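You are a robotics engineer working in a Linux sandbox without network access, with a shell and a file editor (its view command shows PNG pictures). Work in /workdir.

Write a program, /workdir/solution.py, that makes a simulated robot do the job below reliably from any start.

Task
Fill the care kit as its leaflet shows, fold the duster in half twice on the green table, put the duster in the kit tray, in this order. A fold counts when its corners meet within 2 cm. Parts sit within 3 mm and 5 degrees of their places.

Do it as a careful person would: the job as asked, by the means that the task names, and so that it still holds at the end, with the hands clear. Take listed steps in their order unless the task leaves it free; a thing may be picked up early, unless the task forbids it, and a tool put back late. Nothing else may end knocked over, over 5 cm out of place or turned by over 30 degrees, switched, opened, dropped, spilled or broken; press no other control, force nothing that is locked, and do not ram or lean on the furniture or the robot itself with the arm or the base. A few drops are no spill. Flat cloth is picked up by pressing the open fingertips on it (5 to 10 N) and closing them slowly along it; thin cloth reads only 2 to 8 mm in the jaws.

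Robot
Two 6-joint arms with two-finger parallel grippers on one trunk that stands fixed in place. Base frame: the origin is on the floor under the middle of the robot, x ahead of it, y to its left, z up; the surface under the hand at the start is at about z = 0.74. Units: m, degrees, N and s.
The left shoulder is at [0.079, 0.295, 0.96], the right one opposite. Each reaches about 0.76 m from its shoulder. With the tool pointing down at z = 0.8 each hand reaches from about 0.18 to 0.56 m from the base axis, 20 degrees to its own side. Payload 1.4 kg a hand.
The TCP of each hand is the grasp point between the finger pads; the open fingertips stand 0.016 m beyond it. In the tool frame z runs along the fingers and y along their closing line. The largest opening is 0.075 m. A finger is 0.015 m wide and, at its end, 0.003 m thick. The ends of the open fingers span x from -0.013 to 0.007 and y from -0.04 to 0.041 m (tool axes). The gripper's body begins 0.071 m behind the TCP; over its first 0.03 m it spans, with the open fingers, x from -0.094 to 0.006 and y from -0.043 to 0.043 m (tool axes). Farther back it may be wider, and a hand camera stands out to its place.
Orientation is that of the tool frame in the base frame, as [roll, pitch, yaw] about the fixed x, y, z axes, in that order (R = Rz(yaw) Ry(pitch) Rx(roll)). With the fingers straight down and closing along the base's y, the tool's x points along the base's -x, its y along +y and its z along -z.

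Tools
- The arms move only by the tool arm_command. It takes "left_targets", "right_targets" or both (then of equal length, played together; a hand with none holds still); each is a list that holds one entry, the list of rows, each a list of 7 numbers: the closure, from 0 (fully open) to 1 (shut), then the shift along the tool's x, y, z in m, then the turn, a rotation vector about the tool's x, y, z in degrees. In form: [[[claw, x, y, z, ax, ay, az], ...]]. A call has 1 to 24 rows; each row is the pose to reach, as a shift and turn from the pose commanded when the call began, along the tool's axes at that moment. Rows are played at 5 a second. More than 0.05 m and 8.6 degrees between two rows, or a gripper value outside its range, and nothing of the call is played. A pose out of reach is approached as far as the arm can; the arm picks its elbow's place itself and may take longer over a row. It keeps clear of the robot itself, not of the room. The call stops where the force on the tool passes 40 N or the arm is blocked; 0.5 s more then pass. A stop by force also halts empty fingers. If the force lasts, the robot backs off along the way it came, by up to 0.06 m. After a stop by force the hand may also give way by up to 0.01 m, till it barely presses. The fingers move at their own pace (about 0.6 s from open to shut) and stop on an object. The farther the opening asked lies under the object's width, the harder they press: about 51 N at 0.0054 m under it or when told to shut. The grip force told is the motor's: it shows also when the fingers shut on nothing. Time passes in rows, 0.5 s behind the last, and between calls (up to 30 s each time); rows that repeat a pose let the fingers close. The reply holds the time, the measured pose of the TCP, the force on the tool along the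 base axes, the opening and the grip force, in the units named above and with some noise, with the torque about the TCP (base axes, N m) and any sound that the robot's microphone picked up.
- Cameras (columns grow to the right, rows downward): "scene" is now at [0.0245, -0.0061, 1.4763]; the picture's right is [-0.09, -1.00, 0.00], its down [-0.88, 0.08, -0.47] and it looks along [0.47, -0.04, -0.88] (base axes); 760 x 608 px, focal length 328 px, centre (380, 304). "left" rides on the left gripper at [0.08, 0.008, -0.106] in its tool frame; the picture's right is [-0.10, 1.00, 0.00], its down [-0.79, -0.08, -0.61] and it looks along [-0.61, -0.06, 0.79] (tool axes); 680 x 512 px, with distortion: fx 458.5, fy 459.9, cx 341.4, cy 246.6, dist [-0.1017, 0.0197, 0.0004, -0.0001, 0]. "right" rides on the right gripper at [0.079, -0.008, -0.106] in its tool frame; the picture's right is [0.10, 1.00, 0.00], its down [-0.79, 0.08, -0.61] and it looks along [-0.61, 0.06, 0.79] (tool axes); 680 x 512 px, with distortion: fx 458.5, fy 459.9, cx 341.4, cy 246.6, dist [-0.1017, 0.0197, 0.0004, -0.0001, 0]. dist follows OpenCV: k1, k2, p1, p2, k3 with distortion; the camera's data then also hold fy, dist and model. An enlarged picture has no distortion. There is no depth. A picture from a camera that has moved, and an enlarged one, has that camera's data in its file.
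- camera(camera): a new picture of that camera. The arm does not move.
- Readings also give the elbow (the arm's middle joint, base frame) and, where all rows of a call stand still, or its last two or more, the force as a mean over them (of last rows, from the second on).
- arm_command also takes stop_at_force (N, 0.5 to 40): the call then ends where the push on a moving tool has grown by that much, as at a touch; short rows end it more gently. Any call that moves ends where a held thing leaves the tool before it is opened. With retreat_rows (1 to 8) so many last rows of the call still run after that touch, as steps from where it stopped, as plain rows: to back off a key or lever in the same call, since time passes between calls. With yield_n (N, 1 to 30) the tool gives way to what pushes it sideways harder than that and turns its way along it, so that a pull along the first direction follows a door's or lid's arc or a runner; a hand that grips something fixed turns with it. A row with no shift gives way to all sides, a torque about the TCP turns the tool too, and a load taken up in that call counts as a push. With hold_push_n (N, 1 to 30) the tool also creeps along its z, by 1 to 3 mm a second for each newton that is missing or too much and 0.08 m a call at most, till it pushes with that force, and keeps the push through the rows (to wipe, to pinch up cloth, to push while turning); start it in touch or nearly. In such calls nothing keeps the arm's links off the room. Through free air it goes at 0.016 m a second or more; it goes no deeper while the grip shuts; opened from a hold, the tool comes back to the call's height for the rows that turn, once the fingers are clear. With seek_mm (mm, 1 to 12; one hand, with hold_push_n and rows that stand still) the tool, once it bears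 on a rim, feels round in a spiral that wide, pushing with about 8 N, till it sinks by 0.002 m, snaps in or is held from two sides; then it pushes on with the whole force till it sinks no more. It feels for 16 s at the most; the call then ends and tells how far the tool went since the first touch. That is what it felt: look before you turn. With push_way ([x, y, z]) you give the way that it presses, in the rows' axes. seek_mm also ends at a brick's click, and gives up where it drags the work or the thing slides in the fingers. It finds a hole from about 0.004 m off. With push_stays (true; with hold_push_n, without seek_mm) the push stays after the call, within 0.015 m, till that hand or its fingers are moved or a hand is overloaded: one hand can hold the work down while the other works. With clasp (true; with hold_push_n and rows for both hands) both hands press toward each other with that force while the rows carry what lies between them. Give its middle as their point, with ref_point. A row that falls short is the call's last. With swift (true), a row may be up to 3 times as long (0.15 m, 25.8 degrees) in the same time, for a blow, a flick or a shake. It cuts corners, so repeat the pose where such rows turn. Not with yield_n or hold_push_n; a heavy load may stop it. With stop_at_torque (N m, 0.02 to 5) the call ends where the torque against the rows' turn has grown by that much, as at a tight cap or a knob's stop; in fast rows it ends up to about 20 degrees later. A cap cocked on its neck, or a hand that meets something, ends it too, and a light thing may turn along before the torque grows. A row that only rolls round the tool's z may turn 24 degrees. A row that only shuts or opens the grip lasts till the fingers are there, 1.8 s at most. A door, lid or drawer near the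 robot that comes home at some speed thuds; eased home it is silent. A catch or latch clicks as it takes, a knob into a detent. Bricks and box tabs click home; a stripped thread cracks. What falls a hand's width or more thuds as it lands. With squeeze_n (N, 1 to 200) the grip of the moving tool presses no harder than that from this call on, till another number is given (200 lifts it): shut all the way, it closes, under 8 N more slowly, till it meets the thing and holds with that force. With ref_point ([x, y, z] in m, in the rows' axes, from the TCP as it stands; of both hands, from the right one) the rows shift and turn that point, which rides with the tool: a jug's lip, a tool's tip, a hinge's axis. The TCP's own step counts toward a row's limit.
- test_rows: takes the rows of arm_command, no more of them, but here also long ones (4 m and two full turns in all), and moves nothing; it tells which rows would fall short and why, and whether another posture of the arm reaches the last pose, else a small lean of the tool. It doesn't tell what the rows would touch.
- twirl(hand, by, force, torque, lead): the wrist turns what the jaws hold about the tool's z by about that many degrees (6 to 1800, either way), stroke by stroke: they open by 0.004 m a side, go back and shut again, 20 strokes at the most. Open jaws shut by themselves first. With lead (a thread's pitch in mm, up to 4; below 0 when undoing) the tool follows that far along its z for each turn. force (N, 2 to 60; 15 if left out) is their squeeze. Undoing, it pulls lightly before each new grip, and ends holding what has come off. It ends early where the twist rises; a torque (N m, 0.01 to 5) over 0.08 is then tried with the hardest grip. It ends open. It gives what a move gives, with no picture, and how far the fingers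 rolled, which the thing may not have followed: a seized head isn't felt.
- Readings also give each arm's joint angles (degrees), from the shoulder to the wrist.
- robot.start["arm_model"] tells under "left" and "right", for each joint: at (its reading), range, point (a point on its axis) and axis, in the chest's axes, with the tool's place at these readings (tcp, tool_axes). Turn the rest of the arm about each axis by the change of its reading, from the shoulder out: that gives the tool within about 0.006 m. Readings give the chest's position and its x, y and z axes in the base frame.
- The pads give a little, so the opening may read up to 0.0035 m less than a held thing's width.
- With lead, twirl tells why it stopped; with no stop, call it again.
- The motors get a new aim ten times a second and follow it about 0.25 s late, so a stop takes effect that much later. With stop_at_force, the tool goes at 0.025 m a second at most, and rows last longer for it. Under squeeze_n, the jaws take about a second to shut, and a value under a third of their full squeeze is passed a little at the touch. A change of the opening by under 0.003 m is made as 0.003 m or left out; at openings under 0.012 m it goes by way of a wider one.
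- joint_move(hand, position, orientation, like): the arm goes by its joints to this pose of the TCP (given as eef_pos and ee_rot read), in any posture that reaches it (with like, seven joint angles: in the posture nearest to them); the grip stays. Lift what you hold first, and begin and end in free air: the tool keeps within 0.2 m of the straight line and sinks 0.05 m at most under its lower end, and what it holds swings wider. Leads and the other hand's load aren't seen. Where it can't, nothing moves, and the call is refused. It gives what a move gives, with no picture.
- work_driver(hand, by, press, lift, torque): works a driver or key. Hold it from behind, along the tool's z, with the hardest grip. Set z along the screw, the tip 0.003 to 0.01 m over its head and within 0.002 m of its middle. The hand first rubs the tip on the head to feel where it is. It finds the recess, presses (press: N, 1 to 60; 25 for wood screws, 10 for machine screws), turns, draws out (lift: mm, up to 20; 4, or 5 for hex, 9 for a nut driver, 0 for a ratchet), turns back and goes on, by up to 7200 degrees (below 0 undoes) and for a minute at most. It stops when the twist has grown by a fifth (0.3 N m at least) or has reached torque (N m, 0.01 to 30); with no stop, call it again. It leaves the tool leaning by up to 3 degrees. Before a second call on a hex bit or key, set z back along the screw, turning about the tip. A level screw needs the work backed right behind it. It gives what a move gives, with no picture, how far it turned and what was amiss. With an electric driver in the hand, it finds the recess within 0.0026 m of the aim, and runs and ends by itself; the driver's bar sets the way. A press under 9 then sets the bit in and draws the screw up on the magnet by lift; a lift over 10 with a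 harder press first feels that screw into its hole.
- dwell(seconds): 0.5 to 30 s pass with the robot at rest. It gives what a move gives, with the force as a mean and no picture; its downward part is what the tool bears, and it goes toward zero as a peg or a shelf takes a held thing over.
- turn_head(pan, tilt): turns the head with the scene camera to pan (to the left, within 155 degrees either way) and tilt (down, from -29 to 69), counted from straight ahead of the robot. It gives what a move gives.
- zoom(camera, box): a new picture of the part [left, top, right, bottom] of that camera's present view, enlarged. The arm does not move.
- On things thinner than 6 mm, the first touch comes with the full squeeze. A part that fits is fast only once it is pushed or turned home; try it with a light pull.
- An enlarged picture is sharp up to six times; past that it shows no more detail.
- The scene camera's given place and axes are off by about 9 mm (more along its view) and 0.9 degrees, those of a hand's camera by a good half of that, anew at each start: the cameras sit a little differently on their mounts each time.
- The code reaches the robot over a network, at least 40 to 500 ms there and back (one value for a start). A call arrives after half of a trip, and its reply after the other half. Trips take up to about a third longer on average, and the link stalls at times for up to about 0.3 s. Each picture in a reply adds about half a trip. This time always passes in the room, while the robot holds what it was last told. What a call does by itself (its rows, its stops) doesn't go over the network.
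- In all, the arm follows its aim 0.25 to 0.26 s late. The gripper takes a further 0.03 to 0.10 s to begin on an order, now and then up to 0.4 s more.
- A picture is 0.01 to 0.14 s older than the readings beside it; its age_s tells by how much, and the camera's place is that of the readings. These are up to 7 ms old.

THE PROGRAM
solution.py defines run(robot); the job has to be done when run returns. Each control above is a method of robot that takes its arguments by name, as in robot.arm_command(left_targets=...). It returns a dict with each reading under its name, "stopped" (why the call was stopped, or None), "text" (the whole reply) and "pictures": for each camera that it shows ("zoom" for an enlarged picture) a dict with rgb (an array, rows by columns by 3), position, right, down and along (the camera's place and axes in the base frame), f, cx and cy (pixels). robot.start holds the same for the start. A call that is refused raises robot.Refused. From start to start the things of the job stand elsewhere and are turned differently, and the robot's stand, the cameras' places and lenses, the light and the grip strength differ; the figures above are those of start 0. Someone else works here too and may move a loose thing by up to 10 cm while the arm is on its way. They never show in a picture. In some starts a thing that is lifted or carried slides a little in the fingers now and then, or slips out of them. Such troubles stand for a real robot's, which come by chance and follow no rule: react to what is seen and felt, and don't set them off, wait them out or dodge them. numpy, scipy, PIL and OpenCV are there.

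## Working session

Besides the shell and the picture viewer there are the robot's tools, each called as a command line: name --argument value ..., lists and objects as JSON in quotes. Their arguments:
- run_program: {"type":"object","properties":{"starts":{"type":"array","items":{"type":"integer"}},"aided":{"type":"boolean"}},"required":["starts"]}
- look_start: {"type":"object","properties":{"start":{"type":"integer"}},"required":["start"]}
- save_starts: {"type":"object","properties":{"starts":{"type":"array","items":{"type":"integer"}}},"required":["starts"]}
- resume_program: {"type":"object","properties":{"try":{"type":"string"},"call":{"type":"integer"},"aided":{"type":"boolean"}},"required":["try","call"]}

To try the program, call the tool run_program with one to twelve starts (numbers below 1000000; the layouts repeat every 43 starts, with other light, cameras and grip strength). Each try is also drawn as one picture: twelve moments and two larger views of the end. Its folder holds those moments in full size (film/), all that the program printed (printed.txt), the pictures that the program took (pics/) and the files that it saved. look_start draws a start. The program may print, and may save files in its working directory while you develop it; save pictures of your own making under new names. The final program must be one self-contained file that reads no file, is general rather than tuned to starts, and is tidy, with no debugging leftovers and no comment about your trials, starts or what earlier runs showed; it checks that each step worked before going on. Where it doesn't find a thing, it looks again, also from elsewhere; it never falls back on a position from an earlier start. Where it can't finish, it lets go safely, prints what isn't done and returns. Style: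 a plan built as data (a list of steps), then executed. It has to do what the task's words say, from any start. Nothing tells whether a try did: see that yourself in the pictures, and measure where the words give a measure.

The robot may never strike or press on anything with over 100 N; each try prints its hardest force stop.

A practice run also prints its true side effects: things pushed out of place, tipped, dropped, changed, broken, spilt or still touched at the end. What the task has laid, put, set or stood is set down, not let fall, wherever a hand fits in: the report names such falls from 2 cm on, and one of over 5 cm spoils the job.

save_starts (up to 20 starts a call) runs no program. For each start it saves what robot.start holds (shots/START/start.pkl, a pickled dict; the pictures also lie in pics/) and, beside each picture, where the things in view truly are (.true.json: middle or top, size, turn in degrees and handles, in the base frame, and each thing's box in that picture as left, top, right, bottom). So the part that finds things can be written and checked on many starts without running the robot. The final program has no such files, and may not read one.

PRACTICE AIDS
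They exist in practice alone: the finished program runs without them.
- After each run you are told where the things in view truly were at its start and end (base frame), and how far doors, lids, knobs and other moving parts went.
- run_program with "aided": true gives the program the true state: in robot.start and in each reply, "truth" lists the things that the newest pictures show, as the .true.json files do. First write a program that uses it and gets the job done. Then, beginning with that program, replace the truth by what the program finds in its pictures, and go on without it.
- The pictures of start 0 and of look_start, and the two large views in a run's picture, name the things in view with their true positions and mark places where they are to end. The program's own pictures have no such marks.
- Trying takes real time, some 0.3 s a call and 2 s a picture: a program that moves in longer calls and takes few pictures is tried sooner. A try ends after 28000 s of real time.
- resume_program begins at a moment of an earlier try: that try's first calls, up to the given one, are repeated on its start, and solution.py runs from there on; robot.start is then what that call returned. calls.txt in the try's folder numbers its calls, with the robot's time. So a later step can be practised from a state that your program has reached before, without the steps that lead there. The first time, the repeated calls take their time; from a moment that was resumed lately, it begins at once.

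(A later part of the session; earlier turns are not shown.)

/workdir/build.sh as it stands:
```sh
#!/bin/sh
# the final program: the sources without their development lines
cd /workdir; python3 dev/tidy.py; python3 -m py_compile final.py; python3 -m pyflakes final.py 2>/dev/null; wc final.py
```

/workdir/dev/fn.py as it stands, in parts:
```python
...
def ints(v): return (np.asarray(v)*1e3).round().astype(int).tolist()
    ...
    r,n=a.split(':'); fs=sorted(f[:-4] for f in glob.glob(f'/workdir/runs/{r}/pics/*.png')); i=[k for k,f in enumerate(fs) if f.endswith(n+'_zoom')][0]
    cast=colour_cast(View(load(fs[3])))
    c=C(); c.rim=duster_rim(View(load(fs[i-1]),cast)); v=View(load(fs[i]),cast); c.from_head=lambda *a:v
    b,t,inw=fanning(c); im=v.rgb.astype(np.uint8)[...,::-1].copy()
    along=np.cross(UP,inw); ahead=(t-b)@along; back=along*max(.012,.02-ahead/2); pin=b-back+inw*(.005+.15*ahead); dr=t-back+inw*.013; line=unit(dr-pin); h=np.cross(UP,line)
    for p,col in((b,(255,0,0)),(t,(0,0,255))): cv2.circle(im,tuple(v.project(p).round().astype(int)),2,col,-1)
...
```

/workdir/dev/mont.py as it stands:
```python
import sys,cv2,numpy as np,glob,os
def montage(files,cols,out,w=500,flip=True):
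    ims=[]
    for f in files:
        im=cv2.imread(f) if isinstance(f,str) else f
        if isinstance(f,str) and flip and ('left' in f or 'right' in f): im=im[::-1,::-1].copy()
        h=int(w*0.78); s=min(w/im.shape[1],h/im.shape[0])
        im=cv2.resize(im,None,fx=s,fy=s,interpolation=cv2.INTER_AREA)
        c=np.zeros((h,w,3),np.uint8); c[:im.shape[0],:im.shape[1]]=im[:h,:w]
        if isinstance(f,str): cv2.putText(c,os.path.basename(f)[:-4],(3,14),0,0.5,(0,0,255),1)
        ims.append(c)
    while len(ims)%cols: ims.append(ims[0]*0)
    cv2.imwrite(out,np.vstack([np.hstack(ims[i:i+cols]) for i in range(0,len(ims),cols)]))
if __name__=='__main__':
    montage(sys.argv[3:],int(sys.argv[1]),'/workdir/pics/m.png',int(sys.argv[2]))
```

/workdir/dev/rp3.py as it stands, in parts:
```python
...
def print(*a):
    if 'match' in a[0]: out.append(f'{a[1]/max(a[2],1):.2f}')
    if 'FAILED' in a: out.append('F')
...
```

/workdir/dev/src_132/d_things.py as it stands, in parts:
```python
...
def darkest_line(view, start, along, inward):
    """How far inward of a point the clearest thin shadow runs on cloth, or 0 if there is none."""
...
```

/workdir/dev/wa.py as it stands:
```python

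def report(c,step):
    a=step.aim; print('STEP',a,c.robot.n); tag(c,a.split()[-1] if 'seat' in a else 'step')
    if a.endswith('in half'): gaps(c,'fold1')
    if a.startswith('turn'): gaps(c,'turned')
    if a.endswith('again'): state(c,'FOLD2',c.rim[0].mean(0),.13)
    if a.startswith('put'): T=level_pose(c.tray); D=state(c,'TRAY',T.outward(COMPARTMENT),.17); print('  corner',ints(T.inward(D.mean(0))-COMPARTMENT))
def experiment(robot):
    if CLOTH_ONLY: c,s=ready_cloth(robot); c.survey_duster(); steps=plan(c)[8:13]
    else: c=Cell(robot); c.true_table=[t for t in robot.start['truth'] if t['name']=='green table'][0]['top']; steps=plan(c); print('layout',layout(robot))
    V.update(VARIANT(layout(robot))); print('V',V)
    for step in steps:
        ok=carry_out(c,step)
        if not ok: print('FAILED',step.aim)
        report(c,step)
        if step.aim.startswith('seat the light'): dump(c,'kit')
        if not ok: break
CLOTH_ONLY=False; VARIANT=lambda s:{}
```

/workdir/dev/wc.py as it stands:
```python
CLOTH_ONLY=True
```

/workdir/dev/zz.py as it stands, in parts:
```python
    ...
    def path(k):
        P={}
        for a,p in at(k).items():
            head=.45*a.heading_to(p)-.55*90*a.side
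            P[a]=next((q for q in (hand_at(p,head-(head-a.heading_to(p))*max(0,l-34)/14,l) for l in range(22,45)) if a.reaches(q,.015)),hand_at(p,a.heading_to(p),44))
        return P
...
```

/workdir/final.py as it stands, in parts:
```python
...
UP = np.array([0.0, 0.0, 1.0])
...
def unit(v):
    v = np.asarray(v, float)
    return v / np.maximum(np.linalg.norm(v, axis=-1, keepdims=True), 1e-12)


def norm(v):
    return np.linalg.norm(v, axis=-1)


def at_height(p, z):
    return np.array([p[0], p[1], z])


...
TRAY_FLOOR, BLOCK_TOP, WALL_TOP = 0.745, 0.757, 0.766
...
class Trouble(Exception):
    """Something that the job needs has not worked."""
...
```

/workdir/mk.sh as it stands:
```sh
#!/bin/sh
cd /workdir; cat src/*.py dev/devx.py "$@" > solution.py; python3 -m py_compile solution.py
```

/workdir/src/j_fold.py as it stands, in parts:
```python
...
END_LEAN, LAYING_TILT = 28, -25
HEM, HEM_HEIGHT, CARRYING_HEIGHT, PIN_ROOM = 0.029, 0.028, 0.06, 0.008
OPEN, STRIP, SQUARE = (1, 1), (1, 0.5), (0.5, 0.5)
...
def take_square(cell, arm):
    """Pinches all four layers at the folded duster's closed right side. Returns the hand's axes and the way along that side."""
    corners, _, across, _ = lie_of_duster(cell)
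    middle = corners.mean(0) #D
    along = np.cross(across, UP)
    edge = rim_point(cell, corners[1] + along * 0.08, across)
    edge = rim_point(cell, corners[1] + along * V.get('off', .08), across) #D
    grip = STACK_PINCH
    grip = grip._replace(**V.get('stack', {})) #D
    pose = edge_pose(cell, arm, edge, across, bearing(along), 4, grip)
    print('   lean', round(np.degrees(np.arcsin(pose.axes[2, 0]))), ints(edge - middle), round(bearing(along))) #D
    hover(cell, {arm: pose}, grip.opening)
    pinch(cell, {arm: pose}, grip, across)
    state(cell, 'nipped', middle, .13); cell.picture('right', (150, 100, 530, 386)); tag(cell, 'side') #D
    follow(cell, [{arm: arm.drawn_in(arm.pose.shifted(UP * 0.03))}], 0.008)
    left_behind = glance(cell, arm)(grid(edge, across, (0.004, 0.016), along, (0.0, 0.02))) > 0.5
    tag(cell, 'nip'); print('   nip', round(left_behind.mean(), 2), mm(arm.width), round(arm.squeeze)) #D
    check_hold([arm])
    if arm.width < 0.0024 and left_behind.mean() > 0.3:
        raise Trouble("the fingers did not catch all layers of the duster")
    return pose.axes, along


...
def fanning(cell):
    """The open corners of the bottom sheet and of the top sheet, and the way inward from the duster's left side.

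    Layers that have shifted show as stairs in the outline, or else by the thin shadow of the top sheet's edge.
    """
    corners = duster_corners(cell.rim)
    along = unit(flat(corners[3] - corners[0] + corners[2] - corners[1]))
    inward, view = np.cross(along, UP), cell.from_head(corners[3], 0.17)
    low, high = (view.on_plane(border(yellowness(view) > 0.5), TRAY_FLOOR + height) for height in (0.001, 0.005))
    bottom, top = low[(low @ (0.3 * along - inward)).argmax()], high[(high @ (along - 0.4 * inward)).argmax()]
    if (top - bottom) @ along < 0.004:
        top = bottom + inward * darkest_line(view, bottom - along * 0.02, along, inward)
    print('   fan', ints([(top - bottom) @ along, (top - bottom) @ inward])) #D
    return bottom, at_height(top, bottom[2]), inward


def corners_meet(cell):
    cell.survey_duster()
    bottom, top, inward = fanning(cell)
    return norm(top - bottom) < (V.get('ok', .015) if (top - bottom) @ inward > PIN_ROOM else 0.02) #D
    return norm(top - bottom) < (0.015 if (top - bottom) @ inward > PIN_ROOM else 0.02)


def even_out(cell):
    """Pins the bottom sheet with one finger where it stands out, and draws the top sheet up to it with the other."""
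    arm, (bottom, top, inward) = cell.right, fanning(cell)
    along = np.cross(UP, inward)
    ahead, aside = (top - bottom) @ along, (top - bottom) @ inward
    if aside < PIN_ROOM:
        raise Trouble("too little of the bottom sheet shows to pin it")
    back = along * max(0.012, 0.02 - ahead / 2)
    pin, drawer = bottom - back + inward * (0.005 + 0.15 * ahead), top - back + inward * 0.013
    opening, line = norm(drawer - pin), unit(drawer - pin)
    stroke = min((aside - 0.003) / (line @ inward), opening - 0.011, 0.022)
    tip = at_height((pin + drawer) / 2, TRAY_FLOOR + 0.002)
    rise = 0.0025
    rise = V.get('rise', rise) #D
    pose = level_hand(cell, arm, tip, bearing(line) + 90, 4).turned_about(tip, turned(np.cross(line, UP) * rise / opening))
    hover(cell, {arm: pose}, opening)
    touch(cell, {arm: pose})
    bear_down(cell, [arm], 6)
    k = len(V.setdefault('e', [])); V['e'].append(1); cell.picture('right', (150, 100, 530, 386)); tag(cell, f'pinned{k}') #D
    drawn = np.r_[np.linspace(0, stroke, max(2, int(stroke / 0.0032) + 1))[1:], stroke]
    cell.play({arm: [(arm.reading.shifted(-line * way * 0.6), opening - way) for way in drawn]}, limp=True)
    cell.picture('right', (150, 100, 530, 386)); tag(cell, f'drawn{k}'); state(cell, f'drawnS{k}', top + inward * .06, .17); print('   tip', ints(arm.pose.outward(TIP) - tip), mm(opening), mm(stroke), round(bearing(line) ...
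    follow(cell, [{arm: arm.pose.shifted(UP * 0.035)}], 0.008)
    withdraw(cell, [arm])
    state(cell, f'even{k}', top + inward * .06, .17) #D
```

View /workdir/pics/m.png

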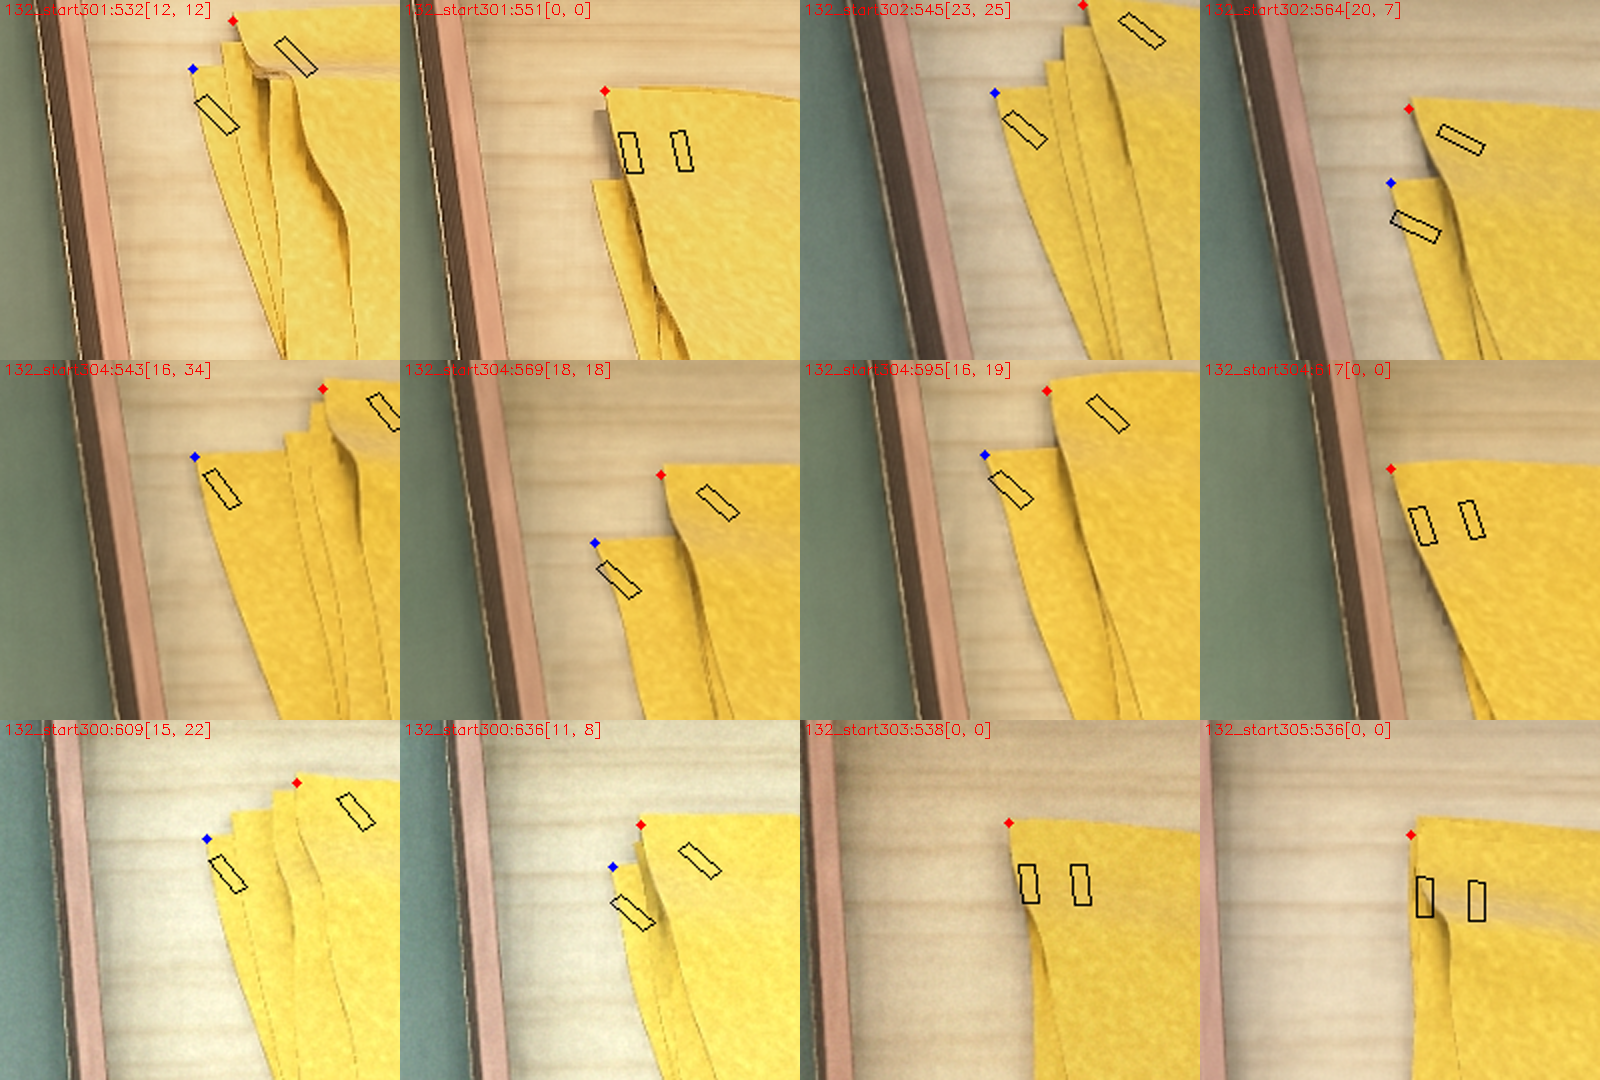

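```bash
cd /workdir && cat > dev/wv.py <<'EOF'
VARIANT=lambda s:dict(pre=.006,off=.075,ok=.012,hem={0:.029,10:.034,14:.034,22:.029,28:.034,9:.029}[s],rise={0:.0015,10:.0015,14:.0025,22:.0025,28:.0015,9:.0025}[s])
EOF
./mk.sh dev/ka.py dev/cb.py dev/wa.py dev/wc.py dev/wv.py
```

```text
(no output)
```

run_program --starts '[0,9,10,14,22,28]' --aided true

```text
start 0: the program ran to its end; ended at 287 s after 230 calls; force stops 0; side effects: none; picture: runs/133_start0/film.png
truly, at the start (base frame, m): polish tin middle [0.356, 0.335, 0.755], turned 120.0 degrees; oil bottle middle [0.445, 0.283, 0.779], turned 68.0 degrees; buffing brush middle [0.637, 0.288, 0.759], turned 42.0 degrees; filler stick middle [0.701, 0.227, 0.765], turned -64.0 degrees; filler stick middle [0.264, 0.264, 0.765], turned -78.0 degrees; duster middle [0.423, 0.032, 0.74], its own corners [[0.253, 0.196, 0.741], [0.262, -0.128, 0.741], [0.585, -0.125, 0.741], [0.576, 0.198, 0.741]], 100% lying open; green table top [0.535, -0.02, 0.74], turned -90.0 degrees; kit tray top [0.389, -0.286, 0.745], turned -90.0 degrees; kit tray middle [0.43, -0.286, 0.753], turned -90.0 degrees
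truly, at the end (base frame, m): polish tin middle [0.356, 0.335, 0.755], turned 120.0 degrees; oil bottle middle [0.445, 0.283, 0.779], turned 68.0 degrees; buffing brush middle [0.637, 0.288, 0.759], turned 42.0 degrees; filler stick middle [0.701, 0.227, 0.765], turned -64.0 degrees; filler stick middle [0.264, 0.264, 0.765], turned -78.0 degrees; duster middle [0.389, -0.282, 0.749], its own corners [[0.462, -0.208, 0.749], [0.461, -0.202, 0.746], [0.465, -0.21, 0.746], [0.466, -0.212, 0.749]], 26% lying open; green table top [0.535, -0.02, 0.74], turned -90.0 degrees; kit tray top [0.389, -0.286, 0.745], turned -90.0 degrees

start 9: the program ran to its end; ended at 275 s after 202 calls; force stops 0; side effects: none; picture: runs/133_start9/film.png
truly, at the start (base frame, m): polish tin middle [0.685, 0.394, 0.755], turned -11.0 degrees; oil bottle middle [0.376, 0.381, 0.779], turned -39.0 degrees; buffing brush middle [0.436, 0.351, 0.759], turned -90.0 degrees; filler stick middle [0.611, 0.43, 0.765], turned 170.0 degrees; filler stick middle [0.433, 0.45, 0.765], turned 130.0 degrees; duster middle [0.51, 0.149, 0.74], its own corners [[0.331, 0.304, 0.741], [0.356, -0.019, 0.741], [0.679, 0.001, 0.741], [0.653, 0.323, 0.741]], 100% lying open; green table top [0.585, 0.08, 0.74], turned -90.0 degrees; kit tray top [0.439, -0.186, 0.745], turned -90.0 degrees; kit tray middle [0.48, -0.186, 0.753], turned -90.0 degrees
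truly, at the end (base frame, m): polish tin middle [0.685, 0.394, 0.755], turned -11.0 degrees; oil bottle middle [0.376, 0.381, 0.779], turned -39.0 degrees; buffing brush middle [0.436, 0.351, 0.759], turned -90.0 degrees; filler stick middle [0.611, 0.43, 0.765], turned 170.0 degrees; filler stick middle [0.433, 0.45, 0.765], turned 130.0 degrees; duster middle [0.439, -0.184, 0.749], its own corners [[0.512, -0.107, 0.753], [0.506, -0.1, 0.746], [0.511, -0.106, 0.747], [0.514, -0.111, 0.749]], 26% lying open; green table top [0.585, 0.08, 0.74], turned -90.0 degrees; kit tray top [0.439, -0.186, 0.745], turned -90.0 degrees

start 10: the program ran to its end; ended at 222 s after 167 calls; force stops 0; side effects: none; picture: runs/133_start10/film.png
truly, at the start (base frame, m): polish tin middle [0.428, 0.342, 0.755], turned -80.0 degrees; oil bottle middle [0.648, 0.422, 0.779], turned -50.0 degrees; buffing brush middle [0.514, 0.308, 0.759], turned -131.0 degrees; filler stick middle [0.561, 0.388, 0.765], turned 73.0 degrees; filler stick middle [0.338, 0.396, 0.765], turned 82.0 degrees; duster middle [0.489, 0.084, 0.74], its own corners [[0.312, 0.242, 0.741], [0.333, -0.081, 0.741], [0.655, -0.067, 0.741], [0.635, 0.256, 0.741]], 100% lying open; green table top [0.585, 0.03, 0.74], turned -90.0 degrees; kit tray top [0.439, -0.236, 0.745], turned -90.0 degrees; kit tray middle [0.48, -0.236, 0.753], turned -90.0 degrees
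truly, at the end (base frame, m): polish tin middle [0.428, 0.342, 0.755], turned -80.0 degrees; oil bottle middle [0.648, 0.422, 0.779], turned -50.0 degrees; buffing brush middle [0.514, 0.308, 0.759], turned -131.0 degrees; filler stick middle [0.561, 0.388, 0.765], turned 73.0 degrees; filler stick middle [0.338, 0.396, 0.765], turned 82.0 degrees; duster middle [0.422, -0.236, 0.75], its own corners [[0.495, -0.168, 0.75], [0.494, -0.15, 0.746], [0.499, -0.157, 0.746], [0.493, -0.165, 0.748]], 26% lying open; green table top [0.585, 0.03, 0.74], turned -90.0 degrees; kit tray top [0.439, -0.236, 0.745], turned -90.0 degrees

start 14: the program ran to its end; ended at 248 s after 189 calls; force stops 0; side effects: none; picture: runs/133_start14/film.png
truly, at the start (base frame, m): polish tin middle [0.423, 0.418, 0.755], turned 28.0 degrees; oil bottle middle [0.679, 0.383, 0.779], turned -144.0 degrees; buffing brush middle [0.544, 0.39, 0.759], turned 39.0 degrees; filler stick middle [0.738, 0.304, 0.765], turned 170.0 degrees; filler stick middle [0.523, 0.318, 0.765], turned 159.0 degrees; duster middle [0.537, 0.109, 0.74], its own corners [[0.358, 0.264, 0.741], [0.383, -0.058, 0.741], [0.705, -0.04, 0.741], [0.68, 0.282, 0.741]], 100% lying open; green table top [0.635, 0.03, 0.74], turned -90.0 degrees; kit tray top [0.489, -0.236, 0.745], turned -90.0 degrees; kit tray middle [0.53, -0.236, 0.753], turned -90.0 degrees
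truly, at the end (base frame, m): polish tin middle [0.423, 0.418, 0.755], turned 28.0 degrees; oil bottle middle [0.679, 0.383, 0.779], turned -144.0 degrees; buffing brush middle [0.544, 0.39, 0.759], turned 39.0 degrees; filler stick middle [0.738, 0.304, 0.765], turned 170.0 degrees; filler stick middle [0.523, 0.318, 0.765], turned 159.0 degrees; duster middle [0.485, -0.24, 0.75], its own corners [[0.561, -0.174, 0.749], [0.569, -0.168, 0.746], [0.575, -0.169, 0.747], [0.562, -0.176, 0.748]], 26% lying open; green table top [0.635, 0.03, 0.74], turned -90.0 degrees; kit tray top [0.489, -0.236, 0.745], turned -90.0 degrees

start 22: the program ran to its end; ended at 244 s after 182 calls; force stops 0; side effects: none; picture: runs/133_start22/film.png
truly, at the start (base frame, m): polish tin middle [0.339, 0.359, 0.755], turned -154.0 degrees; oil bottle middle [0.567, 0.349, 0.779], turned 108.0 degrees; buffing brush middle [0.57, 0.228, 0.759], turned -84.0 degrees; filler stick middle [0.458, 0.405, 0.765], turned 178.0 degrees; filler stick middle [0.417, 0.304, 0.765], turned 162.0 degrees; duster middle [0.378, 0.077, 0.74], its own corners [[0.201, 0.235, 0.741], [0.221, -0.088, 0.741], [0.544, -0.074, 0.741], [0.524, 0.248, 0.741]], 100% lying open; green table top [0.485, 0.03, 0.74], turned -90.0 degrees; kit tray top [0.339, -0.236, 0.745], turned -90.0 degrees; kit tray middle [0.38, -0.236, 0.753], turned -90.0 degrees; care kit leaflet middle [0.682, -0.091, 0.873], turned -87.0 degrees
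truly, at the end (base frame, m): polish tin middle [0.339, 0.359, 0.755], turned -154.0 degrees; oil bottle middle [0.567, 0.349, 0.779], turned 108.0 degrees; buffing brush middle [0.57, 0.228, 0.759], turned -84.0 degrees; filler stick middle [0.458, 0.405, 0.765], turned 178.0 degrees; filler stick middle [0.417, 0.304, 0.765], turned 162.0 degrees; duster middle [0.332, -0.235, 0.749], its own corners [[0.407, -0.157, 0.749], [0.402, -0.152, 0.746], [0.406, -0.156, 0.746], [0.406, -0.16, 0.748]], 26% lying open; green table top [0.485, 0.03, 0.74], turned -90.0 degrees; kit tray top [0.339, -0.236, 0.745], turned -90.0 degrees

start 28: the program ran to its end; ended at 222 s after 157 calls; force stops 0; side effects: none; picture: runs/133_start28/film.png
truly, at the start (base frame, m): polish tin middle [0.632, 0.287, 0.755], turned 166.0 degrees; oil bottle middle [0.336, 0.251, 0.779], turned -75.0 degrees; buffing brush middle [0.282, 0.401, 0.759], turned -177.0 degrees; filler stick middle [0.551, 0.331, 0.765], turned 133.0 degrees; filler stick middle [0.334, 0.373, 0.765], turned -18.0 degrees; duster middle [0.435, 0.049, 0.74], its own corners [[0.238, 0.181, 0.741], [0.303, -0.136, 0.741], [0.621, -0.077, 0.741], [0.556, 0.239, 0.741]], 100% lying open; green table top [0.535, -0.02, 0.74], turned -90.0 degrees; kit tray top [0.389, -0.286, 0.745], turned -90.0 degrees; kit tray middle [0.43, -0.286, 0.753], turned -90.0 degrees
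truly, at the end (base frame, m): polish tin middle [0.632, 0.287, 0.755], turned 166.0 degrees; oil bottle middle [0.336, 0.251, 0.779], turned -75.0 degrees; buffing brush middle [0.282, 0.401, 0.759], turned -177.0 degrees; filler stick middle [0.551, 0.331, 0.765], turned 133.0 degrees; filler stick middle [0.334, 0.373, 0.765], turned -18.0 degrees; duster middle [0.388, -0.279, 0.751], its own corners [[0.466, -0.218, 0.749], [0.467, -0.203, 0.746], [0.47, -0.207, 0.746], [0.468, -0.213, 0.749]], 26% lying open; green table top [0.535, -0.02, 0.74], turned -90.0 degrees; kit tray top [0.389, -0.286, 0.745], turned -90.0 degrees
```

```bash
cd /workdir && cp final.py solution.py; for d in runs/133_*; do echo "== $d"; grep -hE '^V|FOLD2|nipped|across|TRAY|even[0-9]|drawnS|   fan|   tip|   nip|lean|slide|Trouble|FAILED|real' $d/log.txt | uniq; done; cat dev/pick.py | head -20
```

```text
== runs/133_start0
V {'pre': 0.006, 'off': 0.075, 'ok': 0.012, 'hem': 0.029, 'rise': 0.0015}
  FOLD2 top 24 S 8.7 [[1,-4,-3],[4,-5,-3],[5,-7,-1]]
   lean -4 [-4,-82,-1] -3
  nipped top 33 S 7.3 [[3,2,-3],[6,0,-3],[7,-2,-1]]
   nip 0.2 5.5 5
  across top 91 S 17.5 [[-8,15,-4],[-4,7,-4],[-2,1,-1]]
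  TRAY top 30 S 17.3 [[-8,15,-3],[-4,7,-3],[-2,2,0]]
   fan [8,15]
  drawnS0 top 26 S 12.6 [[-8,9,-2],[-4,2,-2],[-2,-2,-1]]
   tip [-1,1,-2] 23.3 12.3 21 10.0 4
  even0 top 26 S 13.2 [[-7,9,-3],[-3,2,-3],[0,-2,-1]]
   fan [8,10]
  drawnS1 top 25 S 11.6 [[1,6,-2],[4,-1,-1],[4,-5,0]]
   tip [0,4,-2] 18.1 7.1 27 11.2 4
  even1 top 24 S 11.6 [[-1,6,-3],[3,-2,-3],[4,-4,0]]
   fan [4,11]
real 645
== runs/133_start10
V {'pre': 0.006, 'off': 0.075, 'ok': 0.012, 'hem': 0.034, 'rise': 0.0015}
  FOLD2 top 40 S 12.8 [[10,-4,-3],[12,-4,-2],[5,-9,-1]]
   lean -4 [5,-83,-1] 1
  nipped top 43 S 15.8 [[4,15,-3],[7,12,-3],[1,5,-2]]
   nip 0.11 2.6 58
  across top 96 S 17.7 [[0,17,-5],[6,11,-5],[-1,3,-3]]
  TRAY top 43 S 18.5 [[-1,18,-4],[4,11,-4],[-2,3,-2]]
   fan [4,8]
real 516
== runs/133_start14
V {'pre': 0.006, 'off': 0.075, 'ok': 0.012, 'hem': 0.034, 'rise': 0.0025}
  FOLD2 top 31 S 20.0 [[14,-6,-3],[19,-6,-2],[7,-8,-1]]
   slide [-7,-58,0]
   lean -4 [4,-79,-1] 3
  nipped top 39 S 16.6 [[6,11,-3],[12,11,-3],[0,5,-1]]
   nip 0.0 3.0 56
  across top 95 S 14.8 [[6,8,-3],[12,7,-2],[-1,0,-1]]
  TRAY top 41 S 15.0 [[8,6,-3],[14,5,-2],[1,-2,-1]]
   fan [0,0]
real 539
== runs/133_start22
V {'pre': 0.006, 'off': 0.075, 'ok': 0.012, 'hem': 0.029, 'rise': 0.0025}
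  FOLD2 top 30 S 7.3 [[2,-5,-3],[5,-5,-2],[4,-5,-1]]
   lean -4 [-1,-82,-1] -1
  nipped top 36 S 6.7 [[3,5,-3],[5,4,-2],[5,1,-1]]
   nip 0.54 3.0 13
  across top 99 S 14.5 [[-9,11,-3],[-5,6,-3],[-6,2,-1]]
  TRAY top 35 S 21.3 [[-11,18,-3],[-7,13,-3],[-7,9,-1]]
   fan [9,19]
  drawnS0 top 30 S 9.0 [[-6,5,-2],[-2,1,-2],[-2,-3,-1]]
   tip [-3,5,-1] 26.8 15.8 24 9.9 4
  even0 top 30 S 9.2 [[-5,5,-3],[-1,1,-3],[-1,-3,-1]]
   fan [5,7]
real 551
== runs/133_start28
V {'pre': 0.006, 'off': 0.075, 'ok': 0.012, 'hem': 0.034, 'rise': 0.0015}
  FOLD2 top 26 S 15.7 [[10,-10,-2],[12,-10,-1],[10,-9,1]]
   lean -4 [-6,-81,-1] -4
  nipped top 35 S 14.5 [[13,-1,-3],[14,-2,-3],[12,-1,-1]]
   nip 0.11 6.8 21
  across top 96 S 15.3 [[1,15,-3],[4,11,-3],[2,5,0]]
  TRAY top 41 S 15.3 [[1,15,-3],[4,11,-3],[2,5,0]]
   fan [0,3]
real 516
== runs/133_start9
V {'pre': 0.006, 'off': 0.075, 'ok': 0.012, 'hem': 0.029, 'rise': 0.0025}
  FOLD2 top 21 S 10.1 [[2,-1,-4],[6,-2,-4],[7,-7,-2]]
   lean -4 [-8,-81,-1] -4
  nipped top 27 S 10.1 [[6,7,-3],[9,4,-2],[10,-1,-1]]
   nip 0.41 3.5 58
  across top 90 S 17.0 [[-7,15,-4],[-2,8,-3],[0,2,-2]]
  TRAY top 30 S 18.8 [[-7,17,-4],[-2,10,-4],[0,4,-2]]
   fan [0,19]
  drawnS0 top 27 S 12.2 [[-8,7,-3],[-2,1,-2],[0,-2,-1]]
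   tip [-2,5,-2] 27.0 16.0 6 10.4 4
  even0 top 27 S 13.9 [[-6,7,-7],[-1,1,-6],[2,-4,-4]]
   fan [7,8]
real 604
import sys,re,os
# pick.py RUN "starts" tags...  -> montage of the head zooms logged with these tags (+N: Nth picture after)
run,starts=sys.argv[1],sys.argv[2].split(); out=[]
for s in starts:
    d=f'/workdir/runs/{run}_start{s}'; idx=dict(l.split()[:2] for l in open(d+'/tags.txt')) if os.path.exists(d+'/tags.txt') else {}
    P=sorted(f for f in os.listdir(d+'/pics') if f.endswith('.png'))
    for t in sys.argv[4:]:
        m=re.match(r'(.*?)([+-]\d+)?$',t); n=idx.get(m[1])
        if n is None: out.append(f'{d}/pics/000_scene.png'); continue
        k=int(n)+2; out.append(f'{d}/pics/'+P[min(len(P)-1,k+int(m[2] or 0))])
os.system(f'python3 /workdir/dev/mont.py {len(sys.argv)-4} {sys.argv[3]} '+' '.join(out))
```

```bash
cd /workdir && python3 - <<'EOF'
import glob,json,os
out=[]
for r in ['133_start10','133_start28','133_start14','133_start9','133_start0','133_start22']:
    fs=sorted(glob.glob(f'runs/{r}/pics/*.png'))
    sc=[i for i,f in enumerate(fs) if f.endswith('_scene.png')]
    out.append(r+':'+os.path.basename(fs[sc[-1]+2])[:3])
    if r[-1] in '9': out.append(r+':'+os.path.basename(fs[sc[-2]+2])[:3])
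    if r[-2:] in ('22',): out.append(r+':'+os.path.basename(fs[sc[-2]+2])[:3])
print(*out)
open('/tmp/l','w').write(' '.join(out))
EOF
sed -i 's/cast=colour_cast(View(load(fs\[3\])))/cast=colour_cast(View(load([f for f in fs if f.endswith("_scene")][1])))/' dev/fn.py; python3 dev/fn.py $(cat /tmp/l)
```

```text
133_start10:193 133_start28:183 133_start14:216 133_start9:231 133_start9:199 133_start0:259 133_start22:209 133_start22:181
   fan [5, 8]
   fan [0, 4]
   fan [0, 0]
   fan [7, 8]
   fan [0, 19]
   fan [4, 11]
   fan [5, 7]
   fan [9, 19]
```

View /workdir/pics/m.png

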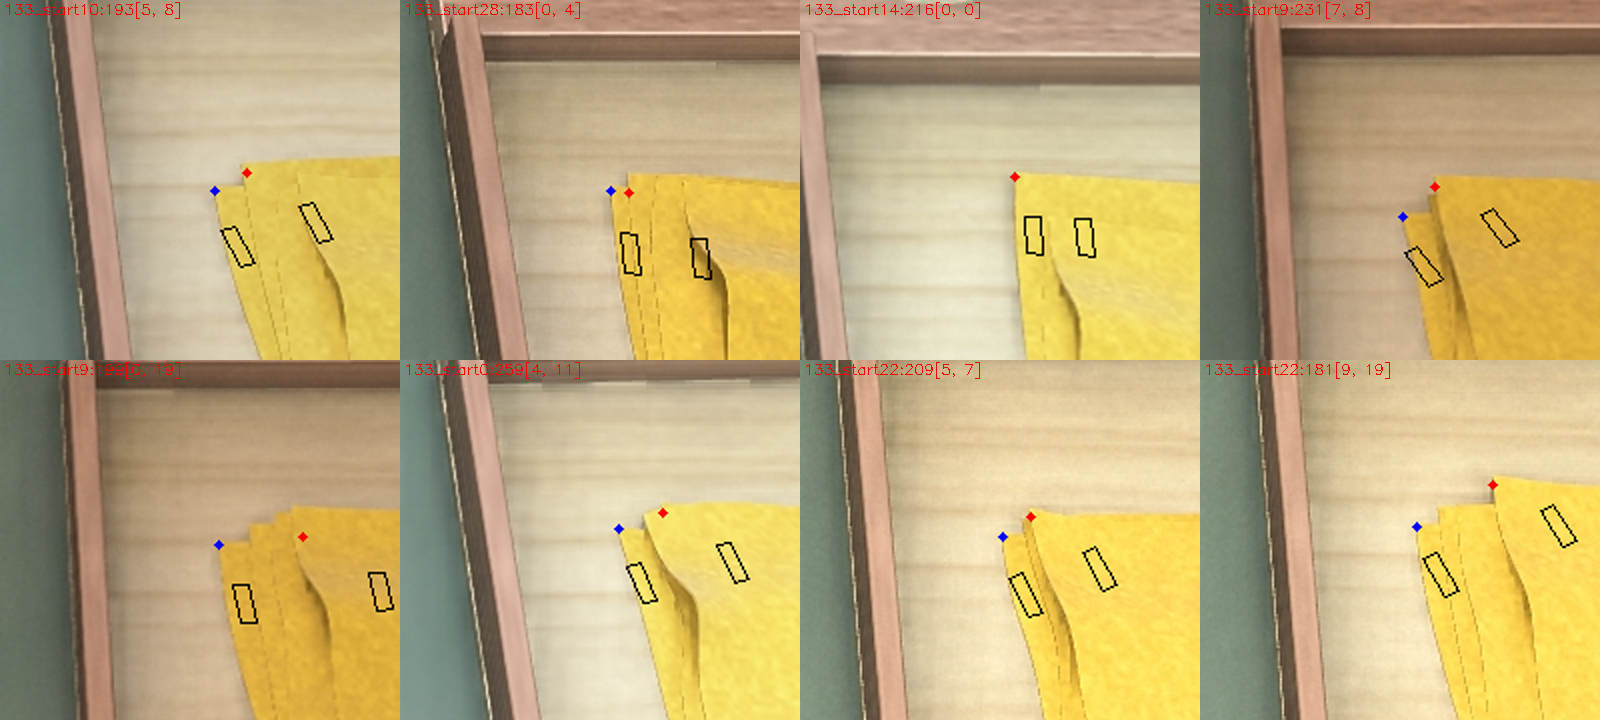

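```bash
cd /workdir && python3 - <<'EOF'
p='src/j_fold.py'; s=open(p).read()
old=s[s.index("    if (top - bottom) @ along < 0.004:"):s.index("def corners_meet")]
new='''    aside = max((top - bottom) @ inward, darkest_line(view, bottom - along * 0.02, -along, inward) - 0.004)
    ahead = ((high - bottom)[np.abs((high - bottom) @ inward - aside) < 0.005] @ along).max(initial=0.0)
    print('   fan', ints([ahead, aside, (top - bottom) @ inward])) #D
    return bottom, bottom + along * ahead + inward * aside, inward


'''
s=s.replace(old,new)
open(p,'w').write(s)
import glob,os,re
out=[]
for r in sorted(glob.glob('runs/133_*')+glob.glob('runs/127_*')+glob.glob('runs/126_*')):
    fs=sorted(glob.glob(f'{r}/pics/*.png')); fs=[f for f in fs]
    sc=[i for i,f in enumerate(fs) if f.endswith('_scene.png')]
    L=open(r+'/log.txt').read()
    if 'FAILED put' in L: continue
    st=re.findall(r'^  (?:TRAY|even\d) top \d+ S [\d.]+ (\S+)',L,re.M)
    for k,t in enumerate(st):
        i=sc[len(sc)-len(st)+k]; out.append((os.path.basename(r)+':'+os.path.basename(fs[i+2])[:3],t))
open('/tmp/l','w').write(' '.join(o[0] for o in out)); open('/tmp/t','w').write('\n'.join(' '.join(o) for o in out)+'\n')
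EOF
python3 dev/fn.py $(cat /tmp/l) > /tmp/o; paste /tmp/t /tmp/o; python3 dev/fn.py 132_start301:{532,551} 132_start302:{545,564} 132_start304:{543,569,595,617} 132_start300:{609,636} 132_start303:538 132_start305:536 | tr '\n' ' '
```

```text
126_start0:188 [[-2,17,-3],[3,7,-3],[1,-1,-1]]	   fan [5, 16, 9]
126_start0:220 [[-3,12,-4],[2,2,-3],[0,-4,-2]]	   fan [4, 10, 10]
126_start0:250 [[0,12,-2],[6,3,-1],[4,-3,0]]	   fan [4, 9, 9]
126_start10:200 [[0,8,-7],[5,4,-7],[-1,3,-3]]	   fan [5, 7, 3]
126_start10:235 [[1,6,-5],[7,2,-5],[1,1,-2]]	   fan [5, 4, 4]
126_start14:235 [[-6,38,-7],[0,33,-7],[-7,6,-5]]	   fan [10, 37, 5]
126_start14:267 [[-13,26,-7],[-2,21,-6],[-6,2,0]]	   fan [18, 24, 14]
126_start14:302 [[-10,20,-12],[-1,8,-13],[-5,-1,-3]]	   fan [12, 25, 25]
126_start22:201 [[-7,12,-3],[-4,9,-3],[-5,5,-1]]	   fan [8, 14, 12]
126_start22:235 [[-5,6,-3],[-2,4,-3],[-1,0,-1]]	   fan [6, 7, 7]
126_start28:187 [[-9,17,-3],[-5,13,-3],[-4,6,-1]]	   fan [9, 18, 18]
126_start28:220 [[-7,9,-3],[-2,5,-3],[0,-1,-1]]	   fan [7, 9, 9]
126_start28:249 [[-7,8,-2],[-1,5,-2],[1,-1,0]]	   fan [6, 9, 9]
126_start9:190 [[-7,25,-3],[-5,12,-2],[-4,2,-1]]	   fan [8, 26, 26]
126_start9:219 [[-7,18,-3],[-5,5,-2],[-3,-4,-1]]	   fan [8, 20, 20]
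126_start9:249 [[-8,17,-4],[-5,5,-3],[-3,-4,-2]]	   fan [8, 19, 19]
127_start0:194 [[-3,21,-6],[0,14,-6],[-1,6,-3]]	   fan [5, 18, 6]
127_start0:225 [[-2,7,-4],[2,0,-4],[0,-3,-1]]	   fan [3, 6, 6]
127_start10:191 [[-7,17,-3],[-6,15,-3],[-12,3,1]]	   fan [7, 16, 16]
127_start10:221 [[-7,10,-6],[-5,8,-6],[-11,-3,-3]]	   fan [9, 11, 11]
127_start22:186 [[-10,39,-7],[-7,40,-6],[-9,11,3]]	   fan [16, 39, 39]
127_start22:216 [[-10,28,-8],[-7,29,-7],[-6,5,-1]]	   fan [16, 28, 28]
127_start22:245 [[-10,19,-10],[-7,19,-9],[-6,-4,-3]]	   fan [17, 17, 17]
127_start28:189 [[-10,36,-2],[-6,13,-2],[-5,5,0]]	   fan [13, 33, 0]
127_start28:220 [[-13,27,-2],[-8,6,-1],[-7,-1,-1]]	   fan [16, 27, 27]
127_start28:245 [[-13,18,-1],[-7,-2,-1],[-6,-9,0]]	   fan [13, 17, 17]
133_start0:194 [[-8,15,-3],[-4,7,-3],[-2,2,0]]	   fan [9, 15, 15]
133_start0:226 [[-7,9,-3],[-3,2,-3],[0,-2,-1]]	   fan [8, 11, 10]
133_start0:259 [[-1,6,-3],[3,-2,-3],[4,-4,0]]	   fan [4, 11, 11]
133_start10:193 [[-1,18,-4],[4,11,-4],[-2,3,-2]]	   fan [5, 17, 8]
133_start14:216 [[8,6,-3],[14,5,-2],[1,-2,-1]]	   fan [0, 3, 0]
133_start22:181 [[-11,18,-3],[-7,13,-3],[-7,9,-1]]	   fan [9, 19, 19]
133_start22:209 [[-5,5,-3],[-1,1,-3],[-1,-3,-1]]	   fan [5, 7, 7]
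133_start28:183 [[1,15,-3],[4,11,-3],[2,5,0]]	   fan [3, 18, 4]
133_start9:199 [[-7,17,-4],[-2,10,-4],[0,4,-2]]	   fan [6, 16, 7]
133_start9:231 [[-6,7,-7],[-1,1,-6],[2,-4,-4]]	   fan [7, 8, 8]
   fan [12, 17, 12]    fan [0, -1, -1]    fan [23, 25, 25]    fan [20, 8, 7]    fan [16, 34, 34]    fan [18, 18, 18]    fan [16, 19, 19]    fan [0, -1, -1]    fan [15, 22, 22]    fan [11, 8, 8]    fan [0, 0, 0]    fan [3, 3, 1] 
```

```bash
cd /workdir && python3 - <<'EOF'
p='src/j_fold.py'; s=open(p).read()
old=s[s.index('    """Pins the bottom sheet with one finger'):s.index("    rise = V.get('rise', rise) #D")]
new='''    """Pins the bottom sheet with one finger where it stands out, and draws the top sheet up to it with the other.

    Where the upper layers overhang the bottom sheet's far edge, that finger presses there, so that all of them follow it.
    """
    arm, (bottom, top, inward) = cell.right, fanning(cell)
    along = np.cross(UP, inward)
    ahead, aside = (top - bottom) @ along, (top - bottom) @ inward
    if aside < PIN_ROOM:
        raise Trouble("too little of the bottom sheet shows to pin it")
    reach, rise = (0.002, 0.0015) if ahead > 0.011 else (ahead - 0.018, 0.0025)
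    slope = np.clip(ahead / aside, 0.0, 0.8)
    back = max(0.012, slope * (aside + 0.006) - reach)
    pin = bottom - along * back + inward * (0.004 + 0.004 * slope + 0.07 * back)
    drawer = bottom + along * reach + inward * (aside + 0.013)
    opening, line = norm(drawer - pin), unit(drawer - pin)
    stroke = min((aside - 0.003) / (line @ inward), opening - 0.01, 0.022)
    tip = at_height((pin + drawer) / 2, TRAY_FLOOR + 0.002)
'''
s=s.replace(old,new).replace("    rise = V.get('rise', rise) #D\n","")
s=s.replace("HEM, HEM_HEIGHT, CARRYING_HEIGHT, PIN_ROOM = 0.029,","HEM, HEM_HEIGHT, CARRYING_HEIGHT, PIN_ROOM = 0.031,")
s=s.replace("corners[1] + along * 0.08, across)","corners[1] + along * 0.075, across)").replace("V.get('off', .08)","V.get('off', .075)")
s=s.replace("(0.015 if (top - bottom) @ inward > PIN_ROOM else 0.02)","(0.014 if (top - bottom) @ inward > PIN_ROOM else 0.02)")
open(p,'w').write(s)
p='dev/fn.py'; s=open(p).read()
s=s.replace("back=along*max(.012,.02-ahead/2); pin=b-back+inw*(.005+.15*ahead); dr=t-back+inw*.013;","aside=max((t-b)@inw,1e-4); reach=.002 if ahead>.011 else ahead-.018; slope=np.clip(ahead/aside,0,.8); back=max(.012,slope*(aside+.006)-reach); pin=b-along*back+inw*(.004+.004*slope+.07*back); dr=b+along*reach+inw*(aside+.013);")
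open(p,'w').write(s)
EOF
python3 dev/fn.py 132_start301:532 132_start302:{545,564} 132_start304:{543,569} 132_start300:609 133_start10:193 133_start22:181 >/dev/null; ./build.sh && cp final.py solution.py; sed -n '/^def fanning/,/^# ----/p' solution.py
```

```text
 1936 11683 95403 final.py
def fanning(cell):
    """The open corners of the bottom sheet and of the top sheet, and the way inward from the duster's left side.

    Layers that have shifted show as stairs in the outline, or else by the thin shadow of the top sheet's edge.
    """
    corners = duster_corners(cell.rim)
    along = unit(flat(corners[3] - corners[0] + corners[2] - corners[1]))
    inward, view = np.cross(along, UP), cell.from_head(corners[3], 0.17)
    low, high = (view.on_plane(border(yellowness(view) > 0.5), TRAY_FLOOR + height) for height in (0.001, 0.005))
    bottom, top = low[(low @ (0.3 * along - inward)).argmax()], high[(high @ (along - 0.4 * inward)).argmax()]
    aside = max((top - bottom) @ inward, darkest_line(view, bottom - along * 0.02, -along, inward) - 0.004)
    ahead = ((high - bottom)[np.abs((high - bottom) @ inward - aside) < 0.005] @ along).max(initial=0.0)
    return bottom, bottom + along * ahead + inward * aside, inward


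def corners_meet(cell):
    cell.survey_duster()
    bottom, top, inward = fanning(cell)
    return norm(top - bottom) < (0.014 if (top - bottom) @ inward > PIN_ROOM else 0.02)


def even_out(cell):
    """Pins the bottom sheet with one finger where it stands out, and draws the top sheet up to it with the other.

    Where the upper layers overhang the bottom sheet's far edge, that finger presses there, so that all of them follow it.
    """
    arm, (bottom, top, inward) = cell.right, fanning(cell)
    along = np.cross(UP, inward)
    ahead, aside = (top - bottom) @ along, (top - bottom) @ inward
    if aside < PIN_ROOM:
        raise Trouble("too little of the bottom sheet shows to pin it")
    reach, rise = (0.002, 0.0015) if ahead > 0.011 else (ahead - 0.018, 0.0025)
    slope = np.clip(ahead / aside, 0.0, 0.8)
    back = max(0.012, slope * (aside + 0.006) - reach)
    pin = bottom - along * back + inward * (0.004 + 0.004 * slope + 0.07 * back)
    drawer = bottom + along * reach + inward * (aside + 0.013)
    opening, line = norm(drawer - pin), unit(drawer - pin)
    stroke = min((aside - 0.003) / (line @ inward), opening - 0.01, 0.022)
    tip = at_height((pin + drawer) / 2, TRAY_FLOOR + 0.002)
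    pose = level_hand(cell, arm, tip, bearing(line) + 90, 4).turned_about(tip, turned(np.cross(line, UP) * rise / opening))
    hover(cell, {arm: pose}, opening)
    touch(cell, {arm: pose})
    bear_down(cell, [arm], 6)
    drawn = np.r_[np.linspace(0, stroke, max(2, int(stroke / 0.0032) + 1))[1:], stroke]
    cell.play({arm: [(arm.reading.shifted(-line * way * 0.6), opening - way) for way in drawn]}, limp=True)
    follow(cell, [{arm: arm.pose.shifted(UP * 0.035)}], 0.008)
    withdraw(cell, [arm])


# ---------------------------------------------------------------- the plan
```

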